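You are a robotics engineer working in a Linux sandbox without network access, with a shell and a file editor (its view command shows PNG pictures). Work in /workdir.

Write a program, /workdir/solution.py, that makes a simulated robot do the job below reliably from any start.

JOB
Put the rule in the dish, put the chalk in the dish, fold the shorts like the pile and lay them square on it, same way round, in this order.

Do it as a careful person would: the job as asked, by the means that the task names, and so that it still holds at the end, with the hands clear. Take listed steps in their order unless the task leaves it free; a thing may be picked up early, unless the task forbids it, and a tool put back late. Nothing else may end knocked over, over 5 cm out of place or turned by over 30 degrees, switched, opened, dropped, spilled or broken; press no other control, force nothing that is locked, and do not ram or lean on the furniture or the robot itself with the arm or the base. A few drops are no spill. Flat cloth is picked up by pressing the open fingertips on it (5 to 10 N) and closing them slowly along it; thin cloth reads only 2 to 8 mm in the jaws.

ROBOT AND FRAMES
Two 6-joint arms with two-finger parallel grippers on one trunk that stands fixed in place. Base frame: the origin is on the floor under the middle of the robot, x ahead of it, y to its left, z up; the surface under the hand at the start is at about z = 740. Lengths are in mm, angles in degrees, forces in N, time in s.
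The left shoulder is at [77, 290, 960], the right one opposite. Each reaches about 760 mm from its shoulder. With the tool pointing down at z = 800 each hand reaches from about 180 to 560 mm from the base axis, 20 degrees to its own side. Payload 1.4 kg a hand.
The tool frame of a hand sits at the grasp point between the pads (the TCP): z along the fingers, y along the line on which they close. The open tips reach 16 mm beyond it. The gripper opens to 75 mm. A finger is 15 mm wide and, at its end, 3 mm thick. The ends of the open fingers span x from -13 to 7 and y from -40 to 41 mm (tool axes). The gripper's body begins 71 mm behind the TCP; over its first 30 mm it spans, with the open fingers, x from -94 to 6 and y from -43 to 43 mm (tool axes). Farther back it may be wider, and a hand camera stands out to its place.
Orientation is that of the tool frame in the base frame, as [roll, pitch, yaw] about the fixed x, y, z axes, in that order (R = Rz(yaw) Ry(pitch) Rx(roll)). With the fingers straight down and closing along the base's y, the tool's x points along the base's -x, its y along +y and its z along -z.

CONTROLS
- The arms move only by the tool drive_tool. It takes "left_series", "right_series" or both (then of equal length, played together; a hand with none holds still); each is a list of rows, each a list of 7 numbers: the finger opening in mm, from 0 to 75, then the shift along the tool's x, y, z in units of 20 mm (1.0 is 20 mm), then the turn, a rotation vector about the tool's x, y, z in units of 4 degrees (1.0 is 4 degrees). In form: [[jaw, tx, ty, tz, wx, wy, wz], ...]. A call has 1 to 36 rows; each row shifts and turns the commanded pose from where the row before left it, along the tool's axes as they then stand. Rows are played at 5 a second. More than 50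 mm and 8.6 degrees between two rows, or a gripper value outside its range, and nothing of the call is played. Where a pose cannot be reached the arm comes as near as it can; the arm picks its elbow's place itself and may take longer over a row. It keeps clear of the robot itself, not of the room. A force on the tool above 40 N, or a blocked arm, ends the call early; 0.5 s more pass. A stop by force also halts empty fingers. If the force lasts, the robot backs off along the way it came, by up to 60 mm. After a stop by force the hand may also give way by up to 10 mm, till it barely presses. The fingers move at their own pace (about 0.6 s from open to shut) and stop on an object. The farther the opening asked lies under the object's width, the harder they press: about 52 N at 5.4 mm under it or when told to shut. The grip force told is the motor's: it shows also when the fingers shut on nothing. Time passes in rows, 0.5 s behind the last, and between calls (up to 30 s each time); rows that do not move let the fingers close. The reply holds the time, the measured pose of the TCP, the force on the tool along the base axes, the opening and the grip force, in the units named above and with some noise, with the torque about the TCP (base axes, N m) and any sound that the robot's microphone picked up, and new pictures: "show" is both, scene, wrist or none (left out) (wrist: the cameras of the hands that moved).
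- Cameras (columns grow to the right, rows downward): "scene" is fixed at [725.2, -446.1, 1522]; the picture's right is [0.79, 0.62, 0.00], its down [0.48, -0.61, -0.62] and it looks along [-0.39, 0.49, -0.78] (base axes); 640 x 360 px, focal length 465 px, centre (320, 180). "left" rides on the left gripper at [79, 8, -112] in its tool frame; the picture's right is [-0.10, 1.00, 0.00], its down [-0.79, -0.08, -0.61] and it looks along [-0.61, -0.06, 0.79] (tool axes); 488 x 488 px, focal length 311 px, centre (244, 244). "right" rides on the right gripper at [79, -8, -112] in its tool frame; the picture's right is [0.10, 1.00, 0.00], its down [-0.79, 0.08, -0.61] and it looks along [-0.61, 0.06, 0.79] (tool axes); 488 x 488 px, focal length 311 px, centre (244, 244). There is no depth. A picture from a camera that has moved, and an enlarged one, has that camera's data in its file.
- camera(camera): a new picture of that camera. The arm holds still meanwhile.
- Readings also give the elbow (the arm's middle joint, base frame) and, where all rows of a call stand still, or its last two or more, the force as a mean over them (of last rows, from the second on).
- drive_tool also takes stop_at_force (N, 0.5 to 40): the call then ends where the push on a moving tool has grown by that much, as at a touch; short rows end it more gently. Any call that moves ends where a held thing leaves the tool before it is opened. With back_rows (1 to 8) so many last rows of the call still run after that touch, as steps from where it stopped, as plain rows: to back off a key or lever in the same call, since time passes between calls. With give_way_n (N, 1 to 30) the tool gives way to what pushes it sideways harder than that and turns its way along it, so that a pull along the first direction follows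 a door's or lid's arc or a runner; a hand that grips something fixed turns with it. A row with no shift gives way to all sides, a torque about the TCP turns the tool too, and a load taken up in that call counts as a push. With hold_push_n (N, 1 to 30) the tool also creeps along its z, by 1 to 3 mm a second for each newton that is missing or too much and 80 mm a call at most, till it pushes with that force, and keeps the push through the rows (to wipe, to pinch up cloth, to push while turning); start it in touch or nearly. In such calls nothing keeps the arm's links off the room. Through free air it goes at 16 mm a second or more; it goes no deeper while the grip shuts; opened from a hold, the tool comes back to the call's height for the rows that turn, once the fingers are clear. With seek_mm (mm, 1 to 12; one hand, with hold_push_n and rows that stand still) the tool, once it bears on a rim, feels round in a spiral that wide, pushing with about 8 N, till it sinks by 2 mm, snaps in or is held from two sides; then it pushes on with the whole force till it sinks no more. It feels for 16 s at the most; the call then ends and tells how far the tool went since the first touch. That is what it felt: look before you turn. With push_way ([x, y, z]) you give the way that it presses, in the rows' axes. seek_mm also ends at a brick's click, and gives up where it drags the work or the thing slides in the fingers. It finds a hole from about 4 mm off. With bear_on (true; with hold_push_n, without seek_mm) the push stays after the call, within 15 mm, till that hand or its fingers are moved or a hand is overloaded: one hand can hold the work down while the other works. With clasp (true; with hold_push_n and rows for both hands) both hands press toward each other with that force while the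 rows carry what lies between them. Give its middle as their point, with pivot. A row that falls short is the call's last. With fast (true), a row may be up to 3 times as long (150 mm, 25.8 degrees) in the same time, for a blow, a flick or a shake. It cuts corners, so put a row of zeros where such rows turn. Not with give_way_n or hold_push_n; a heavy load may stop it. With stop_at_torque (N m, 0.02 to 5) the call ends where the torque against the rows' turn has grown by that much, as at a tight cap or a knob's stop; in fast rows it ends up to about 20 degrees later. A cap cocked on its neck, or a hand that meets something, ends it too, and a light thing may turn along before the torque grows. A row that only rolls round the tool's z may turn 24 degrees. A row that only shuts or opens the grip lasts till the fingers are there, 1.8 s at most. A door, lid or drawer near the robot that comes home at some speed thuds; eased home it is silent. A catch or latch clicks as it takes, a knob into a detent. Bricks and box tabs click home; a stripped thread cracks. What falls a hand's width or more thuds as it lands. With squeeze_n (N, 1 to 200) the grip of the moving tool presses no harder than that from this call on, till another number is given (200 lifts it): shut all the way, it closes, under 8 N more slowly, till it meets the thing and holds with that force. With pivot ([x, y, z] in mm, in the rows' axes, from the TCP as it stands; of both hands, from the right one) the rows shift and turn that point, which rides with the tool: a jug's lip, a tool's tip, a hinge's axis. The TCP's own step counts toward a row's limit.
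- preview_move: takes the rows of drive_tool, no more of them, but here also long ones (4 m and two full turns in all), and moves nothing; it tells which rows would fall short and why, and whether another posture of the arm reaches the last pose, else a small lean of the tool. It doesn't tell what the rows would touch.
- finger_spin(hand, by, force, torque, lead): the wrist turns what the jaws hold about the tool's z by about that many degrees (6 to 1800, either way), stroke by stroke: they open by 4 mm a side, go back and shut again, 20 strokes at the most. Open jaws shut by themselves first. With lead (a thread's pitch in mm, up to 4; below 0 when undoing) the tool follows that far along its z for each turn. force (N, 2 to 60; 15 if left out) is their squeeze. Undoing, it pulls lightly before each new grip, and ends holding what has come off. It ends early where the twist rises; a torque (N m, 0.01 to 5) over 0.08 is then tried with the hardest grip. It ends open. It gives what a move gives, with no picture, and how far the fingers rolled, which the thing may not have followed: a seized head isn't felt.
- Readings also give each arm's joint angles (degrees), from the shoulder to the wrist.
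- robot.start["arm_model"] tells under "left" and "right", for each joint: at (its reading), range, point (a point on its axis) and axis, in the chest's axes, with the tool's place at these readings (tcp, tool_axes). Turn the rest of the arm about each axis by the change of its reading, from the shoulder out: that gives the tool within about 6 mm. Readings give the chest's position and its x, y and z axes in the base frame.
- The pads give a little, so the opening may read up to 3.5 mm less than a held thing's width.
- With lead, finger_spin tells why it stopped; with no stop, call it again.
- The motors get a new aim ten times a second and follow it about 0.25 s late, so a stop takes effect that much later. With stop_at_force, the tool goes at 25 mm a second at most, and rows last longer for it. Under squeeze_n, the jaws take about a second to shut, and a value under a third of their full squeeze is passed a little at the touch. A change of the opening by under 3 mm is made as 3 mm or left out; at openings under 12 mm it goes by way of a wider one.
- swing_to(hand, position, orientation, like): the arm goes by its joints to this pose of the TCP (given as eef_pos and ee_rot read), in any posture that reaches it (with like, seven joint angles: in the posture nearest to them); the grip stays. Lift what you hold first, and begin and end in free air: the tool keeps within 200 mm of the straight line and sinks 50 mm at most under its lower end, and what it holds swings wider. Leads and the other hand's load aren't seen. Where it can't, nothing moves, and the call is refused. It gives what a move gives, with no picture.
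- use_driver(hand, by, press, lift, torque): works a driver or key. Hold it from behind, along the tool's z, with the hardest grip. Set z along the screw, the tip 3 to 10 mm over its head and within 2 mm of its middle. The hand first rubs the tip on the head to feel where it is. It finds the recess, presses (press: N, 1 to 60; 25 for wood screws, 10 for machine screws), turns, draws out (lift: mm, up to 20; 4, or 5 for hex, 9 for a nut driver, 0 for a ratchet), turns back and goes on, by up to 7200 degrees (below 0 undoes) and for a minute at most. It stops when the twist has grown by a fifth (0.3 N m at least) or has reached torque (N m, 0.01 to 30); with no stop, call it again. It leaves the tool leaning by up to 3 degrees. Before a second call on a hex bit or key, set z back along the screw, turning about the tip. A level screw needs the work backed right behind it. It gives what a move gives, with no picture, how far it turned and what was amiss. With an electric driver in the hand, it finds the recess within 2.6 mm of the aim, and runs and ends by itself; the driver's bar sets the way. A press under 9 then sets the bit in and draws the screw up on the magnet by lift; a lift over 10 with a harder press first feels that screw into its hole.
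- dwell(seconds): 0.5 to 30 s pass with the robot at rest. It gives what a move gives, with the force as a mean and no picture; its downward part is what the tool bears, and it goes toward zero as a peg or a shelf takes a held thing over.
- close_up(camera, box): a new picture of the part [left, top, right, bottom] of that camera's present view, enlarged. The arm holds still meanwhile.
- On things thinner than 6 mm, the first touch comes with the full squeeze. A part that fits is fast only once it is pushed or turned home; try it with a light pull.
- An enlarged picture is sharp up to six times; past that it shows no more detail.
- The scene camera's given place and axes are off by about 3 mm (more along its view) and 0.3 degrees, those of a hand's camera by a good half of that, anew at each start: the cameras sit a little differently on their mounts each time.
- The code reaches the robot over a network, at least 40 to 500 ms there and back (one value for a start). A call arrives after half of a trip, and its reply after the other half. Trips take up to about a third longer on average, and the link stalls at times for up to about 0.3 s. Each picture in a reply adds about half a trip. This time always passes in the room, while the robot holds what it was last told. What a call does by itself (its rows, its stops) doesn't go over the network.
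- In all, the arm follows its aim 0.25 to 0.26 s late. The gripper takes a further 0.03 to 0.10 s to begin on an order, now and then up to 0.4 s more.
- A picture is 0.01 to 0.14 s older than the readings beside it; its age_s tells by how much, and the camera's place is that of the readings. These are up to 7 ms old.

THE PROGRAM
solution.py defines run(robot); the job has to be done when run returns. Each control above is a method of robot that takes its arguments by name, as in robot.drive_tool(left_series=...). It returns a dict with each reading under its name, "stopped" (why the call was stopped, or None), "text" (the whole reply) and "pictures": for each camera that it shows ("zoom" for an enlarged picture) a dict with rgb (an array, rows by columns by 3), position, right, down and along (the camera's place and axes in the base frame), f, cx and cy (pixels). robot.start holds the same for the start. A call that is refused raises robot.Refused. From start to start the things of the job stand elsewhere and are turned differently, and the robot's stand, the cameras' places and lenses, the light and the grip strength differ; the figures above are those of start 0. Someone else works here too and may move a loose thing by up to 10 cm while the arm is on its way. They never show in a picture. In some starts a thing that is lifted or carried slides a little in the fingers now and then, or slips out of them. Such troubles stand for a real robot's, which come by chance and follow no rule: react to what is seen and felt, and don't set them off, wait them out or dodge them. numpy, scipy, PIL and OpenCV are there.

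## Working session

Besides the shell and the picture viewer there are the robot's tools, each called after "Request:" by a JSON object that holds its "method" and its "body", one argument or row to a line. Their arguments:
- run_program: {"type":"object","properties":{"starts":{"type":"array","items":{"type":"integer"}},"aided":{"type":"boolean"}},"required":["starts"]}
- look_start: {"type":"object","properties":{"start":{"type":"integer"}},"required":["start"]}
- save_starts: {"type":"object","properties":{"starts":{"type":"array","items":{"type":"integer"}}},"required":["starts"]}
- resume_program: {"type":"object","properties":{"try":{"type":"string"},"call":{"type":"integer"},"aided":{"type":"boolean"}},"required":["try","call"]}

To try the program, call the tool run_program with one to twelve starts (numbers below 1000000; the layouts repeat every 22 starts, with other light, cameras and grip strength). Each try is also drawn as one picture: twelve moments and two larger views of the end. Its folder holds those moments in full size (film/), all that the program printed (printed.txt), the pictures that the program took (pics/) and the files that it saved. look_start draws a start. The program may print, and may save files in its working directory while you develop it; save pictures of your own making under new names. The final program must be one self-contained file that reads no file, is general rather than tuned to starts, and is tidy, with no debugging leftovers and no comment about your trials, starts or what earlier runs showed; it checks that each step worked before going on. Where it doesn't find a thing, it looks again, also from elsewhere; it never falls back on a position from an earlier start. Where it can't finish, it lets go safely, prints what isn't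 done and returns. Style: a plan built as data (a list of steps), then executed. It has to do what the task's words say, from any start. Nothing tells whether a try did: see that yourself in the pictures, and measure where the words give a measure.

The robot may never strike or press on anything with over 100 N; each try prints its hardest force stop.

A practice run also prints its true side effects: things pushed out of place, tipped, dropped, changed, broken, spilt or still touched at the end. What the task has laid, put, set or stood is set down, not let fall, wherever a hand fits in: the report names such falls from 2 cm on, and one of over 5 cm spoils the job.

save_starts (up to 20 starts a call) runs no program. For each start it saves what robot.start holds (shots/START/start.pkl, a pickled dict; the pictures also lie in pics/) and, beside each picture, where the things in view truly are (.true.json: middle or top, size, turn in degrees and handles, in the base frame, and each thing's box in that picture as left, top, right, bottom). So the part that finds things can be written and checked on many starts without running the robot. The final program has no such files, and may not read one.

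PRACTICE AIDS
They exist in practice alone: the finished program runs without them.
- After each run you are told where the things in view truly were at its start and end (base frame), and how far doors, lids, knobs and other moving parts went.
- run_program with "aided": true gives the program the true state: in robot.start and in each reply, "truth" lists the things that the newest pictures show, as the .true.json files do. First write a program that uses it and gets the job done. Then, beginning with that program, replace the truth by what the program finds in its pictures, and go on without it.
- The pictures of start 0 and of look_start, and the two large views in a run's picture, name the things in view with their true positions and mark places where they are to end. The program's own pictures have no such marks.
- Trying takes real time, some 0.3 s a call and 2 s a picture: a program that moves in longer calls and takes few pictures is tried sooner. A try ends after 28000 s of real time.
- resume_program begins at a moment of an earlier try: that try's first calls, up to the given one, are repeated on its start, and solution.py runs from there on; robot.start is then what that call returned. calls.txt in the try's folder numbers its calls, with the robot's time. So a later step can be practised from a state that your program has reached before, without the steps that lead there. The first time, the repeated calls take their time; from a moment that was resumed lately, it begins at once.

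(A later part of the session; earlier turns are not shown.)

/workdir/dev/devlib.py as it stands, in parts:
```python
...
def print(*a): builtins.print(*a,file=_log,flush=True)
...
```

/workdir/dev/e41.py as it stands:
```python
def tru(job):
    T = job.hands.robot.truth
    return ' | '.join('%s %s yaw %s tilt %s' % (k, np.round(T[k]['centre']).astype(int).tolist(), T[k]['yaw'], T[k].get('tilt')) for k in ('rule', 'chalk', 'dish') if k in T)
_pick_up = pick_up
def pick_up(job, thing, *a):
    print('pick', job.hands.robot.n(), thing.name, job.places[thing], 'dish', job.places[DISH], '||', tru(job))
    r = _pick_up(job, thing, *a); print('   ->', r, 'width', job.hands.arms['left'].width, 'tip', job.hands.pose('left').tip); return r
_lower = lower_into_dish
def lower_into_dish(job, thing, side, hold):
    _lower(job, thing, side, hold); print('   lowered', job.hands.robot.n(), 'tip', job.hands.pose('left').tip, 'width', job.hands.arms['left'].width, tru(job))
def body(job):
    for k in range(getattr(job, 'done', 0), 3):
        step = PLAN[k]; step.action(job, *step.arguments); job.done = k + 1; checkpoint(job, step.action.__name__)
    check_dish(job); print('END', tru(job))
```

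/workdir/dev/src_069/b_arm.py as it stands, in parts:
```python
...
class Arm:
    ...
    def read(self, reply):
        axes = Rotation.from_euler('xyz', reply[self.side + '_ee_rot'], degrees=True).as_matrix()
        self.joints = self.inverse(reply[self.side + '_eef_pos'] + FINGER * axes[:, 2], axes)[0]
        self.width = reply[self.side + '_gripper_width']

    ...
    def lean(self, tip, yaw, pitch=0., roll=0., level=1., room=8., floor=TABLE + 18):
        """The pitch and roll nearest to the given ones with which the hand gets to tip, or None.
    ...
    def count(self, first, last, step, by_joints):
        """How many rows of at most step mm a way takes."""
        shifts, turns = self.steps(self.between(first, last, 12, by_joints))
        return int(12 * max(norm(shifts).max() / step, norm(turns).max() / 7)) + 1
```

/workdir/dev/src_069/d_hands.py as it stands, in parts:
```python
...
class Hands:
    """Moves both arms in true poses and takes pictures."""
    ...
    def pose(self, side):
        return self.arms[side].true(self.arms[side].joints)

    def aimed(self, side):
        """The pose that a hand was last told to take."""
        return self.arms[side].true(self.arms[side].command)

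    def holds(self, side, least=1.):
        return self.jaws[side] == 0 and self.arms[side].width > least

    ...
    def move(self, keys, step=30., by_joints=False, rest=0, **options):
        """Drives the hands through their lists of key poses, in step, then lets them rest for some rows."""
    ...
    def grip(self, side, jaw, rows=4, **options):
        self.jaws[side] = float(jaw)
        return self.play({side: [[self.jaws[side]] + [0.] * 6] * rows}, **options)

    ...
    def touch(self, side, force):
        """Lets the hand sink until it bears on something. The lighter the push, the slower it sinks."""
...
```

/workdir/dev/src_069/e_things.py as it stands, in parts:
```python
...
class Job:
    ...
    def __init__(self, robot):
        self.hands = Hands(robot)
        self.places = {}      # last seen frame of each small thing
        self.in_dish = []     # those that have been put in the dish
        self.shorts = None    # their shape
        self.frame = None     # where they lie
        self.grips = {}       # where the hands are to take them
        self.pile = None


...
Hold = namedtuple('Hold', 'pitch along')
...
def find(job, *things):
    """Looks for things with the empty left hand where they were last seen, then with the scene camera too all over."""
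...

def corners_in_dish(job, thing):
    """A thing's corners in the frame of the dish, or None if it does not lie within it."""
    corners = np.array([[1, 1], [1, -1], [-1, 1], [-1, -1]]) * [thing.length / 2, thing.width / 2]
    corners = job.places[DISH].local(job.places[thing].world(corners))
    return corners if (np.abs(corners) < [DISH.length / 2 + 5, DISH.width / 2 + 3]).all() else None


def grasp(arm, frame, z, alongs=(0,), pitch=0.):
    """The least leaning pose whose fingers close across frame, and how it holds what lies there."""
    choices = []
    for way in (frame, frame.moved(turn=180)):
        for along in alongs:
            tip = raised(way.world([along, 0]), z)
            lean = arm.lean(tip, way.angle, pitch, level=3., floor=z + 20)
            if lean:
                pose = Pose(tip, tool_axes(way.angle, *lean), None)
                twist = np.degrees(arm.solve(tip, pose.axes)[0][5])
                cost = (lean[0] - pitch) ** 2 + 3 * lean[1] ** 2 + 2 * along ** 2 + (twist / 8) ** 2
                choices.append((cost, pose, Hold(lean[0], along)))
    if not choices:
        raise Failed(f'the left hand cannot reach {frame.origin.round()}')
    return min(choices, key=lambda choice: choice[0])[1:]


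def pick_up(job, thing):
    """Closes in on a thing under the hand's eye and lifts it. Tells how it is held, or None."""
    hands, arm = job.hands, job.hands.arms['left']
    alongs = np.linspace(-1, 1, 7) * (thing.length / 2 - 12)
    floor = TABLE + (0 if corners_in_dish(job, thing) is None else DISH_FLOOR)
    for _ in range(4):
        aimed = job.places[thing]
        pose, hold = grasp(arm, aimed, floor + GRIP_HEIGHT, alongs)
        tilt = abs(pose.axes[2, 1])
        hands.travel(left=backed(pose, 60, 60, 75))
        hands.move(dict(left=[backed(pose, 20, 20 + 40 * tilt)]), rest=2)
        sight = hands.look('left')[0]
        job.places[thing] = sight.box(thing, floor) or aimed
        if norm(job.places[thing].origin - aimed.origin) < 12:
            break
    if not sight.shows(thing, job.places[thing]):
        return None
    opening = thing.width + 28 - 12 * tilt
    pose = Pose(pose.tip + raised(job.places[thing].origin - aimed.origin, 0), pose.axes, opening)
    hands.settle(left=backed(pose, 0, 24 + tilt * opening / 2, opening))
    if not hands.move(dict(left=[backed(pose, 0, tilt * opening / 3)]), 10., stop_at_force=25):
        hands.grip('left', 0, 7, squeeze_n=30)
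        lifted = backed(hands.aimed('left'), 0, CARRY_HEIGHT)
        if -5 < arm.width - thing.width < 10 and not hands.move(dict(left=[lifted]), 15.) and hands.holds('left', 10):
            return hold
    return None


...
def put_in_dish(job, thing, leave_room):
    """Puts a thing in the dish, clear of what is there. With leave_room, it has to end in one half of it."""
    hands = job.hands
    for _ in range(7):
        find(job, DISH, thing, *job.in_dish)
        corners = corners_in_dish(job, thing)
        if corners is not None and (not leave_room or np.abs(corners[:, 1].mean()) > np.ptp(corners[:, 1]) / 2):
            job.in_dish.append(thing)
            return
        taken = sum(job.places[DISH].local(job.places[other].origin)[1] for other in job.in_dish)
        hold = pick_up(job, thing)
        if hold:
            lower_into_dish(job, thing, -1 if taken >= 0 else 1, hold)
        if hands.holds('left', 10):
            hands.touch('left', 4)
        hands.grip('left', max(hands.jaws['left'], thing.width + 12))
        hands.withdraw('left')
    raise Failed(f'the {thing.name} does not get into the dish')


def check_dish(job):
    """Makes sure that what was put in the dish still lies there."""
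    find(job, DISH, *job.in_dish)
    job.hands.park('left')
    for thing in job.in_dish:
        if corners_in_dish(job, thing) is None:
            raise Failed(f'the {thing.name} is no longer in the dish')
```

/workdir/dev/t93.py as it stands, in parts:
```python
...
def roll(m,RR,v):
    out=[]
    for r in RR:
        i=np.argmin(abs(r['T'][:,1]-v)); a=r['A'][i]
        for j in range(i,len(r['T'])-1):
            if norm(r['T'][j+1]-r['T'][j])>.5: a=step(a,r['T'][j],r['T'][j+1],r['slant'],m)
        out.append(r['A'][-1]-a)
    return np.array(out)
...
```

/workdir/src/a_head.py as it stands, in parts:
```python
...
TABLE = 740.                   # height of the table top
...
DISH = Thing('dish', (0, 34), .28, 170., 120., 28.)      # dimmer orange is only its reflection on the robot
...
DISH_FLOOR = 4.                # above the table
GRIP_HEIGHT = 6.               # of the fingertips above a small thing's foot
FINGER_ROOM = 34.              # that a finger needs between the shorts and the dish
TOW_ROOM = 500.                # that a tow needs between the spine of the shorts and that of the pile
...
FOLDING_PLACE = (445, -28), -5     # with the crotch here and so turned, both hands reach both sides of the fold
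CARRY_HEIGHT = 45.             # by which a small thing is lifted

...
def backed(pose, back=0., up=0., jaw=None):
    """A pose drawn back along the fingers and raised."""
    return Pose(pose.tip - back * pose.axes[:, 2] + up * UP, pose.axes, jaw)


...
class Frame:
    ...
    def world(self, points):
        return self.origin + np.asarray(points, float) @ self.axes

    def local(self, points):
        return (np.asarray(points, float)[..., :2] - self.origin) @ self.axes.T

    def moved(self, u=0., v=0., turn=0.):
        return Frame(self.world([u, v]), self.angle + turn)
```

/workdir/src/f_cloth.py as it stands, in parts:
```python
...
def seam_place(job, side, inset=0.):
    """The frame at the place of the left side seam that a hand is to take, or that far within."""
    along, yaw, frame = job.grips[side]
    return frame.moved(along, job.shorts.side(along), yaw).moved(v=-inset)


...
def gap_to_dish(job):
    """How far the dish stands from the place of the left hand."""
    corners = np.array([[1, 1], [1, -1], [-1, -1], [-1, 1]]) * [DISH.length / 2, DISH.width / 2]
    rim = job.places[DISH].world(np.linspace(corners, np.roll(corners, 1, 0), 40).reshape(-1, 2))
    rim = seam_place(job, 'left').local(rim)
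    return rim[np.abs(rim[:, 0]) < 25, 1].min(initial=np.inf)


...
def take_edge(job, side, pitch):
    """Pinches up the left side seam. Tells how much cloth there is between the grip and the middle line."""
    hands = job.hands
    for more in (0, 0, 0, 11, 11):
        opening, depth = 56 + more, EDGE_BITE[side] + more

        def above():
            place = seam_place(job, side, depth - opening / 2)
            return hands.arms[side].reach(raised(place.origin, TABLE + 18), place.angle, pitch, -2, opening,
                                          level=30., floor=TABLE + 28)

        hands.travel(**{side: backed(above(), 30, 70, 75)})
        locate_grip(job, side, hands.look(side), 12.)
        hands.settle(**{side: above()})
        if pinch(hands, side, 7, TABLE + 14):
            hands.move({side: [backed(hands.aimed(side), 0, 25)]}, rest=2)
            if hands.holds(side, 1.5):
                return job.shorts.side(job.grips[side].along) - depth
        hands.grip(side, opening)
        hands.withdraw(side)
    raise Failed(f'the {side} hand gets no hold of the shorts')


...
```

```bash
cd /workdir && python3 - <<'E'
p='src/e_things.py'; s=open(p).read()
def rep(a,b):
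    global s
    assert s.count(a)==1,a
    s=s.replace(a,b)
rep('''def corners_in_dish(job, thing):
    """A thing's corners in the frame of the dish, or None if it does not lie within it."""
    corners = np.array([[1, 1], [1, -1], [-1, 1], [-1, -1]]) * [thing.length / 2, thing.width / 2]
    corners = job.places[DISH].local(job.places[thing].world(corners))
    return corners if (np.abs(corners) < [DISH.length / 2 + 5, DISH.width / 2 + 3]).all() else None


def grasp(arm, frame, z, alongs=(0,), pitch=0.):
    """The least leaning pose whose fingers close across frame, and how it holds what lies there."""
''','''def border(job, thing):
    """Points all round a thing, where it was last seen."""
    corners = np.array([[1, 1], [1, -1], [-1, -1], [-1, 1]]) * [thing.length / 2, thing.width / 2]
    return job.places[thing].world(np.linspace(corners, np.roll(corners, 1, 0), 40).reshape(-1, 2))


def within_dish(job, thing):
    """A thing's border in the frame of the dish, or None if it does not lie within it."""
    points = job.places[DISH].local(border(job, thing))
    return points if (np.abs(points) < [DISH.length / 2 + 5, DISH.width / 2 + 3]).all() else None


def grasp(arm, frame, z, alongs, pitch=0., obstacles=np.zeros((0, 2))):
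    """The least leaning pose whose fingers close across frame, clear of obstacles, and how it holds what is there."""
''')
rep('''                cost = (lean[0] - pitch) ** 2 + 3 * lean[1] ** 2 + 2 * along ** 2 + (twist / 8) ** 2
                choices.append((cost, pose, Hold(lean[0], along)))
''','''                fingers = way.moved(along - lean[0] / 5)
                crowding = (FINGER_SWEEP - np.abs(fingers.local(obstacles))).min(1).max(initial=0)
                cost = (lean[0] - pitch) ** 2 + 3 * lean[1] ** 2 + 2 * along ** 2 + (twist / 8) ** 2
                choices.append((cost + 300 * crowding ** 2, pose, Hold(lean[0], along)))
''')
rep('''    floor = TABLE + (0 if corners_in_dish(job, thing) is None else DISH_FLOOR)
''','''    floor = TABLE + (0 if within_dish(job, thing) is None else DISH_FLOOR)
    obstacles = np.vstack([border(job, other) for other, place in job.places.items() if place and other != thing]
                          + job.snags)
''')
rep("grasp(arm, aimed, floor + GRIP_HEIGHT, alongs)","grasp(arm, aimed, floor + GRIP_HEIGHT, alongs, obstacles=obstacles)")
rep('''    if not hands.move(dict(left=[backed(pose, 0, tilt * opening / 3)]), 10., stop_at_force=25):
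        hands.grip('left', 0, 7, squeeze_n=30)
        lifted = backed(hands.aimed('left'), 0, CARRY_HEIGHT)
        if -5 < arm.width - thing.width < 10 and not hands.move(dict(left=[lifted]), 15.) and hands.holds('left', 10):
            return hold
    return None
''','''    if hands.move(dict(left=[backed(pose, 0, tilt * opening / 3)]), 10., stop_at_force=25):
        job.snags.append(pose.tip[:2])
        return None
    hands.grip('left', 0, 7, squeeze_n=30)
    lifted = backed(hands.aimed('left'), 0, CARRY_HEIGHT)
    if -5 < arm.width - thing.width < 10 and not hands.move(dict(left=[lifted]), 15.) and hands.holds('left', 10):
        return hold
    return None
''')
rep('''    hands = job.hands
    for _ in range(7):
        find(job, DISH, thing, *job.in_dish)
        corners = corners_in_dish(job, thing)
        if corners is not None and (not leave_room or np.abs(corners[:, 1].mean()) > np.ptp(corners[:, 1]) / 2):
''','''    hands, dropped = job.hands, False
    for _ in range(9):
        find(job, DISH, thing, *job.in_dish)
        points = within_dish(job, thing)
        if points is not None and not dropped and not (leave_room and points[:, 1].min() < 0 < points[:, 1].max()):
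''')
rep('''        if hands.holds('left', 10):
            hands.touch('left', 4)
''','''        dropped = hold and not hands.holds('left', 10)
        if hands.holds('left', 10):
            hands.touch('left', 4)
''')
rep("if corners_in_dish(job, thing) is None:","if within_dish(job, thing) is None:")
rep('''        self.in_dish = []     # those that have been put in the dish
''','''        self.in_dish = []     # those that have been put in the dish
        self.snags = []       # where the fingers met something on their way down to one
''')
open(p,'w').write(s)
p='src/f_cloth.py'; s=open(p).read()
rep('''    corners = np.array([[1, 1], [1, -1], [-1, -1], [-1, 1]]) * [DISH.length / 2, DISH.width / 2]
    rim = job.places[DISH].world(np.linspace(corners, np.roll(corners, 1, 0), 40).reshape(-1, 2))
    rim = seam_place(job, 'left').local(rim)
''','''    rim = seam_place(job, 'left').local(border(job, DISH))
''')
open(p,'w').write(s)
p='src/a_head.py'; s=open(p).read()
rep('''FINGER_ROOM = 34.''','''FINGER_SWEEP = (20., 36.)      # the room that the open fingers need to each side, along and across a small thing
FINGER_ROOM = 34.''')
rep("CARRY_HEIGHT = 45. ","CARRY_HEIGHT = 42. ")
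open(p,'w').write(s)
E
cat > dev/e43.py <<'E'
# forced drops, to practise the recovery
_rng = np.random.default_rng(int(time.time() * 1000) % 100000); _drops = {}
_play2 = Hands.play
def play2(self, rows, **options):
    if _drops.get('armed') and self.jaws['left'] == 0 and 'left' in rows:
        _drops['armed'] = False; R = rows['left']; n = len(R) - 2; k = int(np.clip(round(n * _rng.uniform(.4, .95)), 1, n))
        _play2(self, dict(left=R[:k - 1] + [[self.arms['left'].width + 14] + R[k - 1][1:]] + [[self.arms['left'].width + 14] + [0.] * 6] * 3))
        self.arms['left'].command = self.arms['left'].joints
        print('   DROP at row', k, 'of', n, 'tip', self.pose('left').tip)
        self.arms['left'].width = 0.
        return 'dropped'
    return _play2(self, rows, **options)
Hands.play = play2
_lower2 = lower_into_dish
def lower_into_dish(job, thing, side, hold):
    _drops[thing] = _drops.get(thing, 0) + 1; _drops['armed'] = _drops[thing] <= NDROP
    _lower2(job, thing, side, hold)
NDROP = 2
E
dev/mk.sh dev/e41.py dev/e43.py; awk 'length>120' src/*.py; grep -n corners_in src/*.py
```

```text
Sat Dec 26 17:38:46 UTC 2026
```

Request:
{"method": "run_program", "body": {
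  "starts": [484,485,486,487,488,489,490,491,492,493,494,495],
  "aided": true
}}

```text
start 484: the program ran to its end; ended at 246 s after 144 calls; force stops 0; side effects: none; picture: runs/073_start484/film.png
truly, at the start (base frame, mm): rule middle [520.0, 260.0, 751.0], turned 97.0 degrees; crew dish top [311.0, 161.0, 744.0], turned -105.0 degrees; chalk middle [643.0, 185.0, 751.0], turned -4.0 degrees; work shorts middle [468.0, -260.0, 743.0], its own corners (two of the hem, then the upper outer ends) [[259.0, 77.0, 746.0], [203.0, -555.0, 746.0], [691.0, -479.0, 747.0], [725.0, -87.0, 751.0]], the middle of its top edge [709.0, -281.0, 742.0], 100% lying open; dish middle [311.0, 161.0, 754.0], turned -105.0 degrees
truly, at the end (base frame, mm): rule middle [307.0, 140.0, 752.0], turned 164.0 degrees; crew dish top [311.0, 162.0, 744.0], turned -105.0 degrees; chalk middle [316.0, 184.0, 755.0], turned -14.0 degrees; work shorts middle [468.0, -260.0, 743.0], its own corners (two of the hem, then the upper outer ends) [[259.0, 77.0, 746.0], [203.0, -555.0, 746.0], [691.0, -479.0, 747.0], [725.0, -87.0, 751.0]], the middle of its top edge [709.0, -281.0, 742.0], 100% lying open; dish middle [311.0, 162.0, 754.0], turned -105.0 degrees; folded shorts middle [391.0, -780.0, 764.0], turned -86.0 degrees; folded shorts middle [372.0, -780.0, 748.0], turned -88.0 degrees

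start 485: the program ran to its end; ended at 213 s after 134 calls; force stops 0; side effects: chalk was let fall 3 cm into its place; picture: runs/073_start485/film.png
truly, at the start (base frame, mm): rule middle [445.0, 168.0, 751.0], turned -75.0 degrees; crew dish top [302.0, 200.0, 744.0], turned -68.0 degrees; chalk middle [596.0, 211.0, 751.0], turned 155.0 degrees; work shorts middle [468.0, -260.0, 743.0], its own corners (two of the hem, then the upper outer ends) [[259.0, 77.0, 746.0], [203.0, -555.0, 746.0], [691.0, -479.0, 747.0], [725.0, -87.0, 751.0]], the middle of its top edge [709.0, -281.0, 742.0], 100% lying open; dish middle [302.0, 200.0, 754.0], turned -68.0 degrees
truly, at the end (base frame, mm): rule middle [309.0, 176.0, 755.0], turned 23.0 degrees; crew dish top [303.0, 200.0, 744.0], turned -67.0 degrees; chalk middle [316.0, 216.0, 755.0], turned -157.0 degrees; work shorts middle [468.0, -260.0, 743.0], its own corners (two of the hem, then the upper outer ends) [[259.0, 77.0, 746.0], [203.0, -555.0, 746.0], [691.0, -479.0, 747.0], [725.0, -87.0, 751.0]], the middle of its top edge [709.0, -281.0, 742.0], 100% lying open; dish middle [303.0, 200.0, 754.0], turned -67.0 degrees; folded shorts middle [454.0, -746.0, 764.0], turned -94.0 degrees; folded shorts middle [433.0, -741.0, 748.0], turned -96.0 degrees

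start 486: the program ran to its end; ended at 260 s after 148 calls; force stops 0; side effects: none; picture: runs/073_start486/film.png
truly, at the start (base frame, mm): rule middle [495.0, 193.0, 751.0], turned -60.0 degrees; crew dish top [293.0, 205.0, 744.0], turned -95.0 degrees; chalk middle [626.0, 181.0, 751.0], turned 99.0 degrees; work shorts middle [468.0, -260.0, 743.0], its own corners (two of the hem, then the upper outer ends) [[259.0, 77.0, 746.0], [203.0, -555.0, 746.0], [691.0, -479.0, 747.0], [725.0, -87.0, 751.0]], the middle of its top edge [709.0, -281.0, 742.0], 100% lying open; dish middle [293.0, 205.0, 754.0], turned -95.0 degrees
truly, at the end (base frame, mm): rule middle [285.0, 182.0, 755.0], turned -2.0 degrees; crew dish top [292.0, 201.0, 744.0], turned -95.0 degrees; chalk middle [297.0, 225.0, 755.0], turned -4.0 degrees; work shorts middle [468.0, -260.0, 743.0], its own corners (two of the hem, then the upper outer ends) [[259.0, 77.0, 746.0], [203.0, -555.0, 746.0], [691.0, -479.0, 747.0], [725.0, -87.0, 751.0]], the middle of its top edge [709.0, -281.0, 742.0], 100% lying open; dish middle [292.0, 201.0, 754.0], turned -95.0 degrees; folded shorts middle [474.0, -753.0, 764.0], turned -83.0 degrees; folded shorts middle [456.0, -753.0, 748.0], turned -86.0 degrees

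start 487: the program ran to its end; ended at 294 s after 146 calls; force stops 0; side effects: none; picture: runs/073_start487/film.png
truly, at the start (base frame, mm): rule middle [464.0, 37.0, 751.0], turned 145.0 degrees; crew dish top [281.0, 158.0, 744.0], turned -112.0 degrees; chalk middle [546.0, 201.0, 751.0], turned -170.0 degrees; work shorts middle [418.0, -310.0, 743.0], its own corners (two of the hem, then the upper outer ends) [[209.0, 27.0, 746.0], [153.0, -605.0, 746.0], [641.0, -529.0, 747.0], [675.0, -137.0, 751.0]], the middle of its top edge [659.0, -331.0, 742.0], 100% lying open; dish middle [281.0, 158.0, 754.0], turned -112.0 degrees
truly, at the end (base frame, mm): rule middle [271.0, 136.0, 755.0], turned 160.0 degrees; crew dish top [281.0, 158.0, 744.0], turned -111.0 degrees; chalk middle [282.0, 185.0, 755.0], turned 158.0 degrees; work shorts middle [418.0, -310.0, 743.0], its own corners (two of the hem, then the upper outer ends) [[209.0, 27.0, 746.0], [153.0, -605.0, 746.0], [641.0, -529.0, 747.0], [675.0, -137.0, 751.0]], the middle of its top edge [659.0, -331.0, 742.0], 100% lying open; dish middle [281.0, 158.0, 754.0], turned -111.0 degrees; folded shorts middle [414.0, -811.0, 764.0], turned -84.0 degrees; folded shorts middle [395.0, -811.0, 748.0], turned -87.0 degrees

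start 488: the program ran to its end; ended at 228 s after 134 calls; force stops 0; side effects: none; picture: runs/073_start488/film.png
truly, at the start (base frame, mm): rule middle [508.0, 259.0, 751.0], turned -159.0 degrees; crew dish top [314.0, 178.0, 744.0], turned -119.0 degrees; chalk middle [603.0, 122.0, 751.0], turned -26.0 degrees; work shorts middle [468.0, -260.0, 743.0], its own corners (two of the hem, then the upper outer ends) [[259.0, 77.0, 746.0], [203.0, -555.0, 746.0], [691.0, -478.0, 747.0], [725.0, -87.0, 751.0]], the middle of its top edge [709.0, -281.0, 742.0], 100% lying open; dish middle [314.0, 178.0, 754.0], turned -119.0 degrees
truly, at the end (base frame, mm): rule middle [302.0, 162.0, 752.0], turned 152.0 degrees; crew dish top [315.0, 179.0, 744.0], turned -119.0 degrees; chalk middle [361.0, 190.0, 755.0], turned -29.0 degrees; work shorts middle [468.0, -260.0, 743.0], its own corners (two of the hem, then the upper outer ends) [[259.0, 77.0, 746.0], [203.0, -555.0, 746.0], [691.0, -478.0, 747.0], [725.0, -87.0, 751.0]], the middle of its top edge [709.0, -281.0, 742.0], 100% lying open; dish middle [315.0, 179.0, 754.0], turned -119.0 degrees; folded shorts middle [430.0, -788.0, 764.0], turned -95.0 degrees; folded shorts middle [410.0, -781.0, 748.0], turned -98.0 degrees

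start 489: the program ran to its end; ended at 268 s after 153 calls; force stops 0; side effects: rule was let fall 4 cm into its place; picture: runs/073_start489/film.png
truly, at the start (base frame, mm): rule middle [437.0, 162.0, 751.0], turned -77.0 degrees; crew dish top [287.0, 146.0, 744.0], turned -92.0 degrees; chalk middle [559.0, 124.0, 751.0], turned 128.0 degrees; work shorts middle [468.0, -310.0, 743.0], its own corners (two of the hem, then the upper outer ends) [[259.0, 27.0, 746.0], [203.0, -605.0, 746.0], [691.0, -529.0, 747.0], [725.0, -137.0, 751.0]], the middle of its top edge [709.0, -331.0, 742.0], 100% lying open; dish middle [287.0, 146.0, 754.0], turned -92.0 degrees
truly, at the end (base frame, mm): rule middle [288.0, 122.0, 752.0], turned -4.0 degrees; crew dish top [286.0, 146.0, 744.0], turned -92.0 degrees; chalk middle [283.0, 169.0, 755.0], turned 179.0 degrees; work shorts middle [468.0, -310.0, 743.0], its own corners (two of the hem, then the upper outer ends) [[259.0, 27.0, 746.0], [203.0, -605.0, 746.0], [691.0, -529.0, 747.0], [725.0, -137.0, 751.0]], the middle of its top edge [709.0, -331.0, 742.0], 100% lying open; dish middle [286.0, 146.0, 754.0], turned -92.0 degrees; folded shorts middle [495.0, -812.0, 764.0], turned -82.0 degrees; folded shorts middle [477.0, -812.0, 748.0], turned -84.0 degrees

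start 490: the program ran to its end; ended at 301 s after 176 calls; force stops 0; side effects: none; picture: runs/073_start490/film.png
truly, at the start (base frame, mm): rule middle [520.0, 220.0, 751.0], turned -138.0 degrees; crew dish top [286.0, 237.0, 744.0], turned -90.0 degrees; chalk middle [699.0, 60.0, 751.0], turned -175.0 degrees; work shorts middle [468.0, -210.0, 743.0], its own corners (two of the hem, then the upper outer ends) [[259.0, 127.0, 746.0], [203.0, -505.0, 746.0], [691.0, -429.0, 747.0], [725.0, -37.0, 751.0]], the middle of its top edge [709.0, -231.0, 742.0], 100% lying open; dish middle [286.0, 237.0, 754.0], turned -90.0 degrees
truly, at the end (base frame, mm): rule middle [292.0, 215.0, 752.0], turned 179.0 degrees; crew dish top [283.0, 237.0, 744.0], turned -90.0 degrees; chalk middle [284.0, 262.0, 755.0], turned 179.0 degrees; work shorts middle [468.0, -210.0, 743.0], its own corners (two of the hem, then the upper outer ends) [[259.0, 127.0, 746.0], [203.0, -505.0, 746.0], [691.0, -429.0, 747.0], [725.0, -37.0, 751.0]], the middle of its top edge [709.0, -231.0, 742.0], 100% lying open; dish middle [283.0, 237.0, 754.0], turned -90.0 degrees; folded shorts middle [446.0, -730.0, 764.0], turned -95.0 degrees; folded shorts middle [427.0, -723.0, 748.0], turned -98.0 degrees

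start 491: the program ran to its end; ended at 267 s after 167 calls; force stops 0; side effects: none; picture: runs/073_start491/film.png
truly, at the start (base frame, mm): rule middle [422.0, 62.0, 751.0], turned -83.0 degrees; crew dish top [242.0, 111.0, 744.0], turned -93.0 degrees; chalk middle [566.0, 84.0, 751.0], turned 22.0 degrees; work shorts middle [418.0, -310.0, 743.0], its own corners (two of the hem, then the upper outer ends) [[209.0, 27.0, 746.0], [153.0, -605.0, 746.0], [641.0, -529.0, 747.0], [675.0, -137.0, 751.0]], the middle of its top edge [659.0, -331.0, 742.0], 100% lying open; dish middle [242.0, 111.0, 754.0], turned -93.0 degrees
truly, at the end (base frame, mm): rule middle [253.0, 75.0, 752.0], turned 7.0 degrees; crew dish top [242.0, 111.0, 744.0], turned -93.0 degrees; chalk middle [274.0, 138.0, 755.0], turned -3.0 degrees; work shorts middle [418.0, -310.0, 743.0], its own corners (two of the hem, then the upper outer ends) [[209.0, 27.0, 746.0], [153.0, -605.0, 746.0], [641.0, -529.0, 747.0], [675.0, -137.0, 751.0]], the middle of its top edge [659.0, -331.0, 742.0], 100% lying open; dish middle [242.0, 111.0, 754.0], turned -93.0 degrees; folded shorts middle [457.0, -823.0, 764.0], turned -87.0 degrees; folded shorts middle [438.0, -825.0, 748.0], turned -90.0 degrees

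start 492: the program ran to its end; ended at 267 s after 153 calls; force stops 0; side effects: none; picture: runs/073_start492/film.png
truly, at the start (base frame, mm): rule middle [501.0, 187.0, 751.0], turned -96.0 degrees; crew dish top [354.0, 227.0, 744.0], turned -69.0 degrees; chalk middle [657.0, 239.0, 751.0], turned 46.0 degrees; work shorts middle [518.0, -210.0, 743.0], its own corners (two of the hem, then the upper outer ends) [[309.0, 127.0, 746.0], [253.0, -505.0, 746.0], [741.0, -429.0, 747.0], [775.0, -37.0, 751.0]], the middle of its top edge [759.0, -231.0, 742.0], 100% lying open; dish middle [354.0, 227.0, 754.0], turned -69.0 degrees
truly, at the end (base frame, mm): rule middle [360.0, 197.0, 752.0], turned 16.0 degrees; crew dish top [355.0, 227.0, 744.0], turned -70.0 degrees; chalk middle [346.0, 249.0, 755.0], turned 20.0 degrees; work shorts middle [518.0, -210.0, 743.0], its own corners (two of the hem, then the upper outer ends) [[309.0, 127.0, 746.0], [253.0, -505.0, 746.0], [741.0, -429.0, 747.0], [775.0, -37.0, 751.0]], the middle of its top edge [759.0, -231.0, 742.0], 100% lying open; dish middle [355.0, 227.0, 754.0], turned -70.0 degrees; folded shorts middle [456.0, -749.0, 764.0], turned -89.0 degrees; folded shorts middle [437.0, -752.0, 748.0], turned -91.0 degrees

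start 493: the program ran to its end; ended at 328 s after 190 calls; force stops 0; side effects: crew rule was dropped, not set down; rule was let fall 5 cm into its place; picture: runs/073_start493/film.png
truly, at the start (base frame, mm): rule middle [462.0, 168.0, 751.0], turned -143.0 degrees; crew dish top [298.0, 225.0, 744.0], turned -97.0 degrees; chalk middle [536.0, 282.0, 751.0], turned 98.0 degrees; work shorts middle [468.0, -210.0, 743.0], its own corners (two of the hem, then the upper outer ends) [[259.0, 127.0, 746.0], [203.0, -505.0, 746.0], [691.0, -429.0, 747.0], [725.0, -37.0, 751.0]], the middle of its top edge [709.0, -231.0, 742.0], 100% lying open; dish middle [298.0, 225.0, 754.0], turned -97.0 degrees
truly, at the end (base frame, mm): rule middle [307.0, 174.0, 755.0], turned -173.0 degrees; crew dish top [307.0, 193.0, 744.0], turned -83.0 degrees; chalk middle [299.0, 215.0, 755.0], turned -175.0 degrees; work shorts middle [468.0, -210.0, 743.0], its own corners (two of the hem, then the upper outer ends) [[258.0, 125.0, 746.0], [203.0, -505.0, 746.0], [691.0, -429.0, 746.0], [725.0, -37.0, 750.0]], the middle of its top edge [709.0, -231.0, 742.0], 100% lying open; dish middle [307.0, 193.0, 754.0], turned -83.0 degrees; folded shorts middle [497.0, -740.0, 764.0], turned -84.0 degrees; folded shorts middle [479.0, -740.0, 748.0], turned -86.0 degrees

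start 494: the program ran to its end; ended at 352 s after 165 calls; force stops 0; side effects: none; picture: runs/073_start494/film.png
truly, at the start (base frame, mm): rule middle [484.0, 188.0, 751.0], turned -86.0 degrees; crew dish top [304.0, 177.0, 744.0], turned -68.0 degrees; chalk middle [659.0, 54.0, 751.0], turned -69.0 degrees; work shorts middle [468.0, -260.0, 743.0], its own corners (two of the hem, then the upper outer ends) [[259.0, 77.0, 746.0], [203.0, -555.0, 746.0], [691.0, -479.0, 747.0], [725.0, -87.0, 751.0]], the middle of its top edge [709.0, -281.0, 742.0], 100% lying open; dish middle [304.0, 177.0, 754.0], turned -68.0 degrees
truly, at the end (base frame, mm): rule middle [305.0, 168.0, 755.0], turned 35.0 degrees; crew dish top [305.0, 176.0, 744.0], turned -66.0 degrees; chalk middle [355.0, 147.0, 755.0], turned 24.0 degrees; work shorts middle [468.0, -260.0, 743.0], its own corners (two of the hem, then the upper outer ends) [[259.0, 77.0, 746.0], [203.0, -555.0, 746.0], [691.0, -479.0, 747.0], [725.0, -87.0, 751.0]], the middle of its top edge [709.0, -281.0, 742.0], 100% lying open; dish middle [305.0, 176.0, 754.0], turned -66.0 degrees; folded shorts middle [522.0, -779.0, 764.0], turned -82.0 degrees; folded shorts middle [504.0, -779.0, 748.0], turned -85.0 degrees

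start 495: the program ran to its end; ended at 264 s after 151 calls; force stops 0; side effects: crew rule was dropped, not set down; rule was let fall 5 cm into its place; picture: runs/073_start495/film.png
truly, at the start (base frame, mm): rule middle [431.0, 55.0, 751.0], turned -59.0 degrees; crew dish top [268.0, 128.0, 744.0], turned -81.0 degrees; chalk middle [546.0, 155.0, 751.0], turned 177.0 degrees; work shorts middle [418.0, -310.0, 743.0], its own corners (two of the hem, then the upper outer ends) [[209.0, 27.0, 746.0], [153.0, -605.0, 746.0], [641.0, -529.0, 747.0], [675.0, -137.0, 751.0]], the middle of its top edge [659.0, -331.0, 742.0], 100% lying open; dish middle [268.0, 128.0, 754.0], turned -81.0 degrees
truly, at the end (base frame, mm): rule middle [280.0, 107.0, 752.0], turned 8.0 degrees; crew dish top [268.0, 128.0, 744.0], turned -81.0 degrees; chalk middle [268.0, 152.0, 755.0], turned -170.0 degrees; work shorts middle [418.0, -310.0, 743.0], its own corners (two of the hem, then the upper outer ends) [[209.0, 27.0, 746.0], [153.0, -605.0, 746.0], [641.0, -529.0, 747.0], [675.0, -137.0, 751.0]], the middle of its top edge [659.0, -331.0, 742.0], 100% lying open; dish middle [268.0, 128.0, 754.0], turned -81.0 degrees; folded shorts middle [382.0, -818.0, 764.0], turned -83.0 degrees; folded shorts middle [364.0, -818.0, 748.0], turned -86.0 degrees
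```

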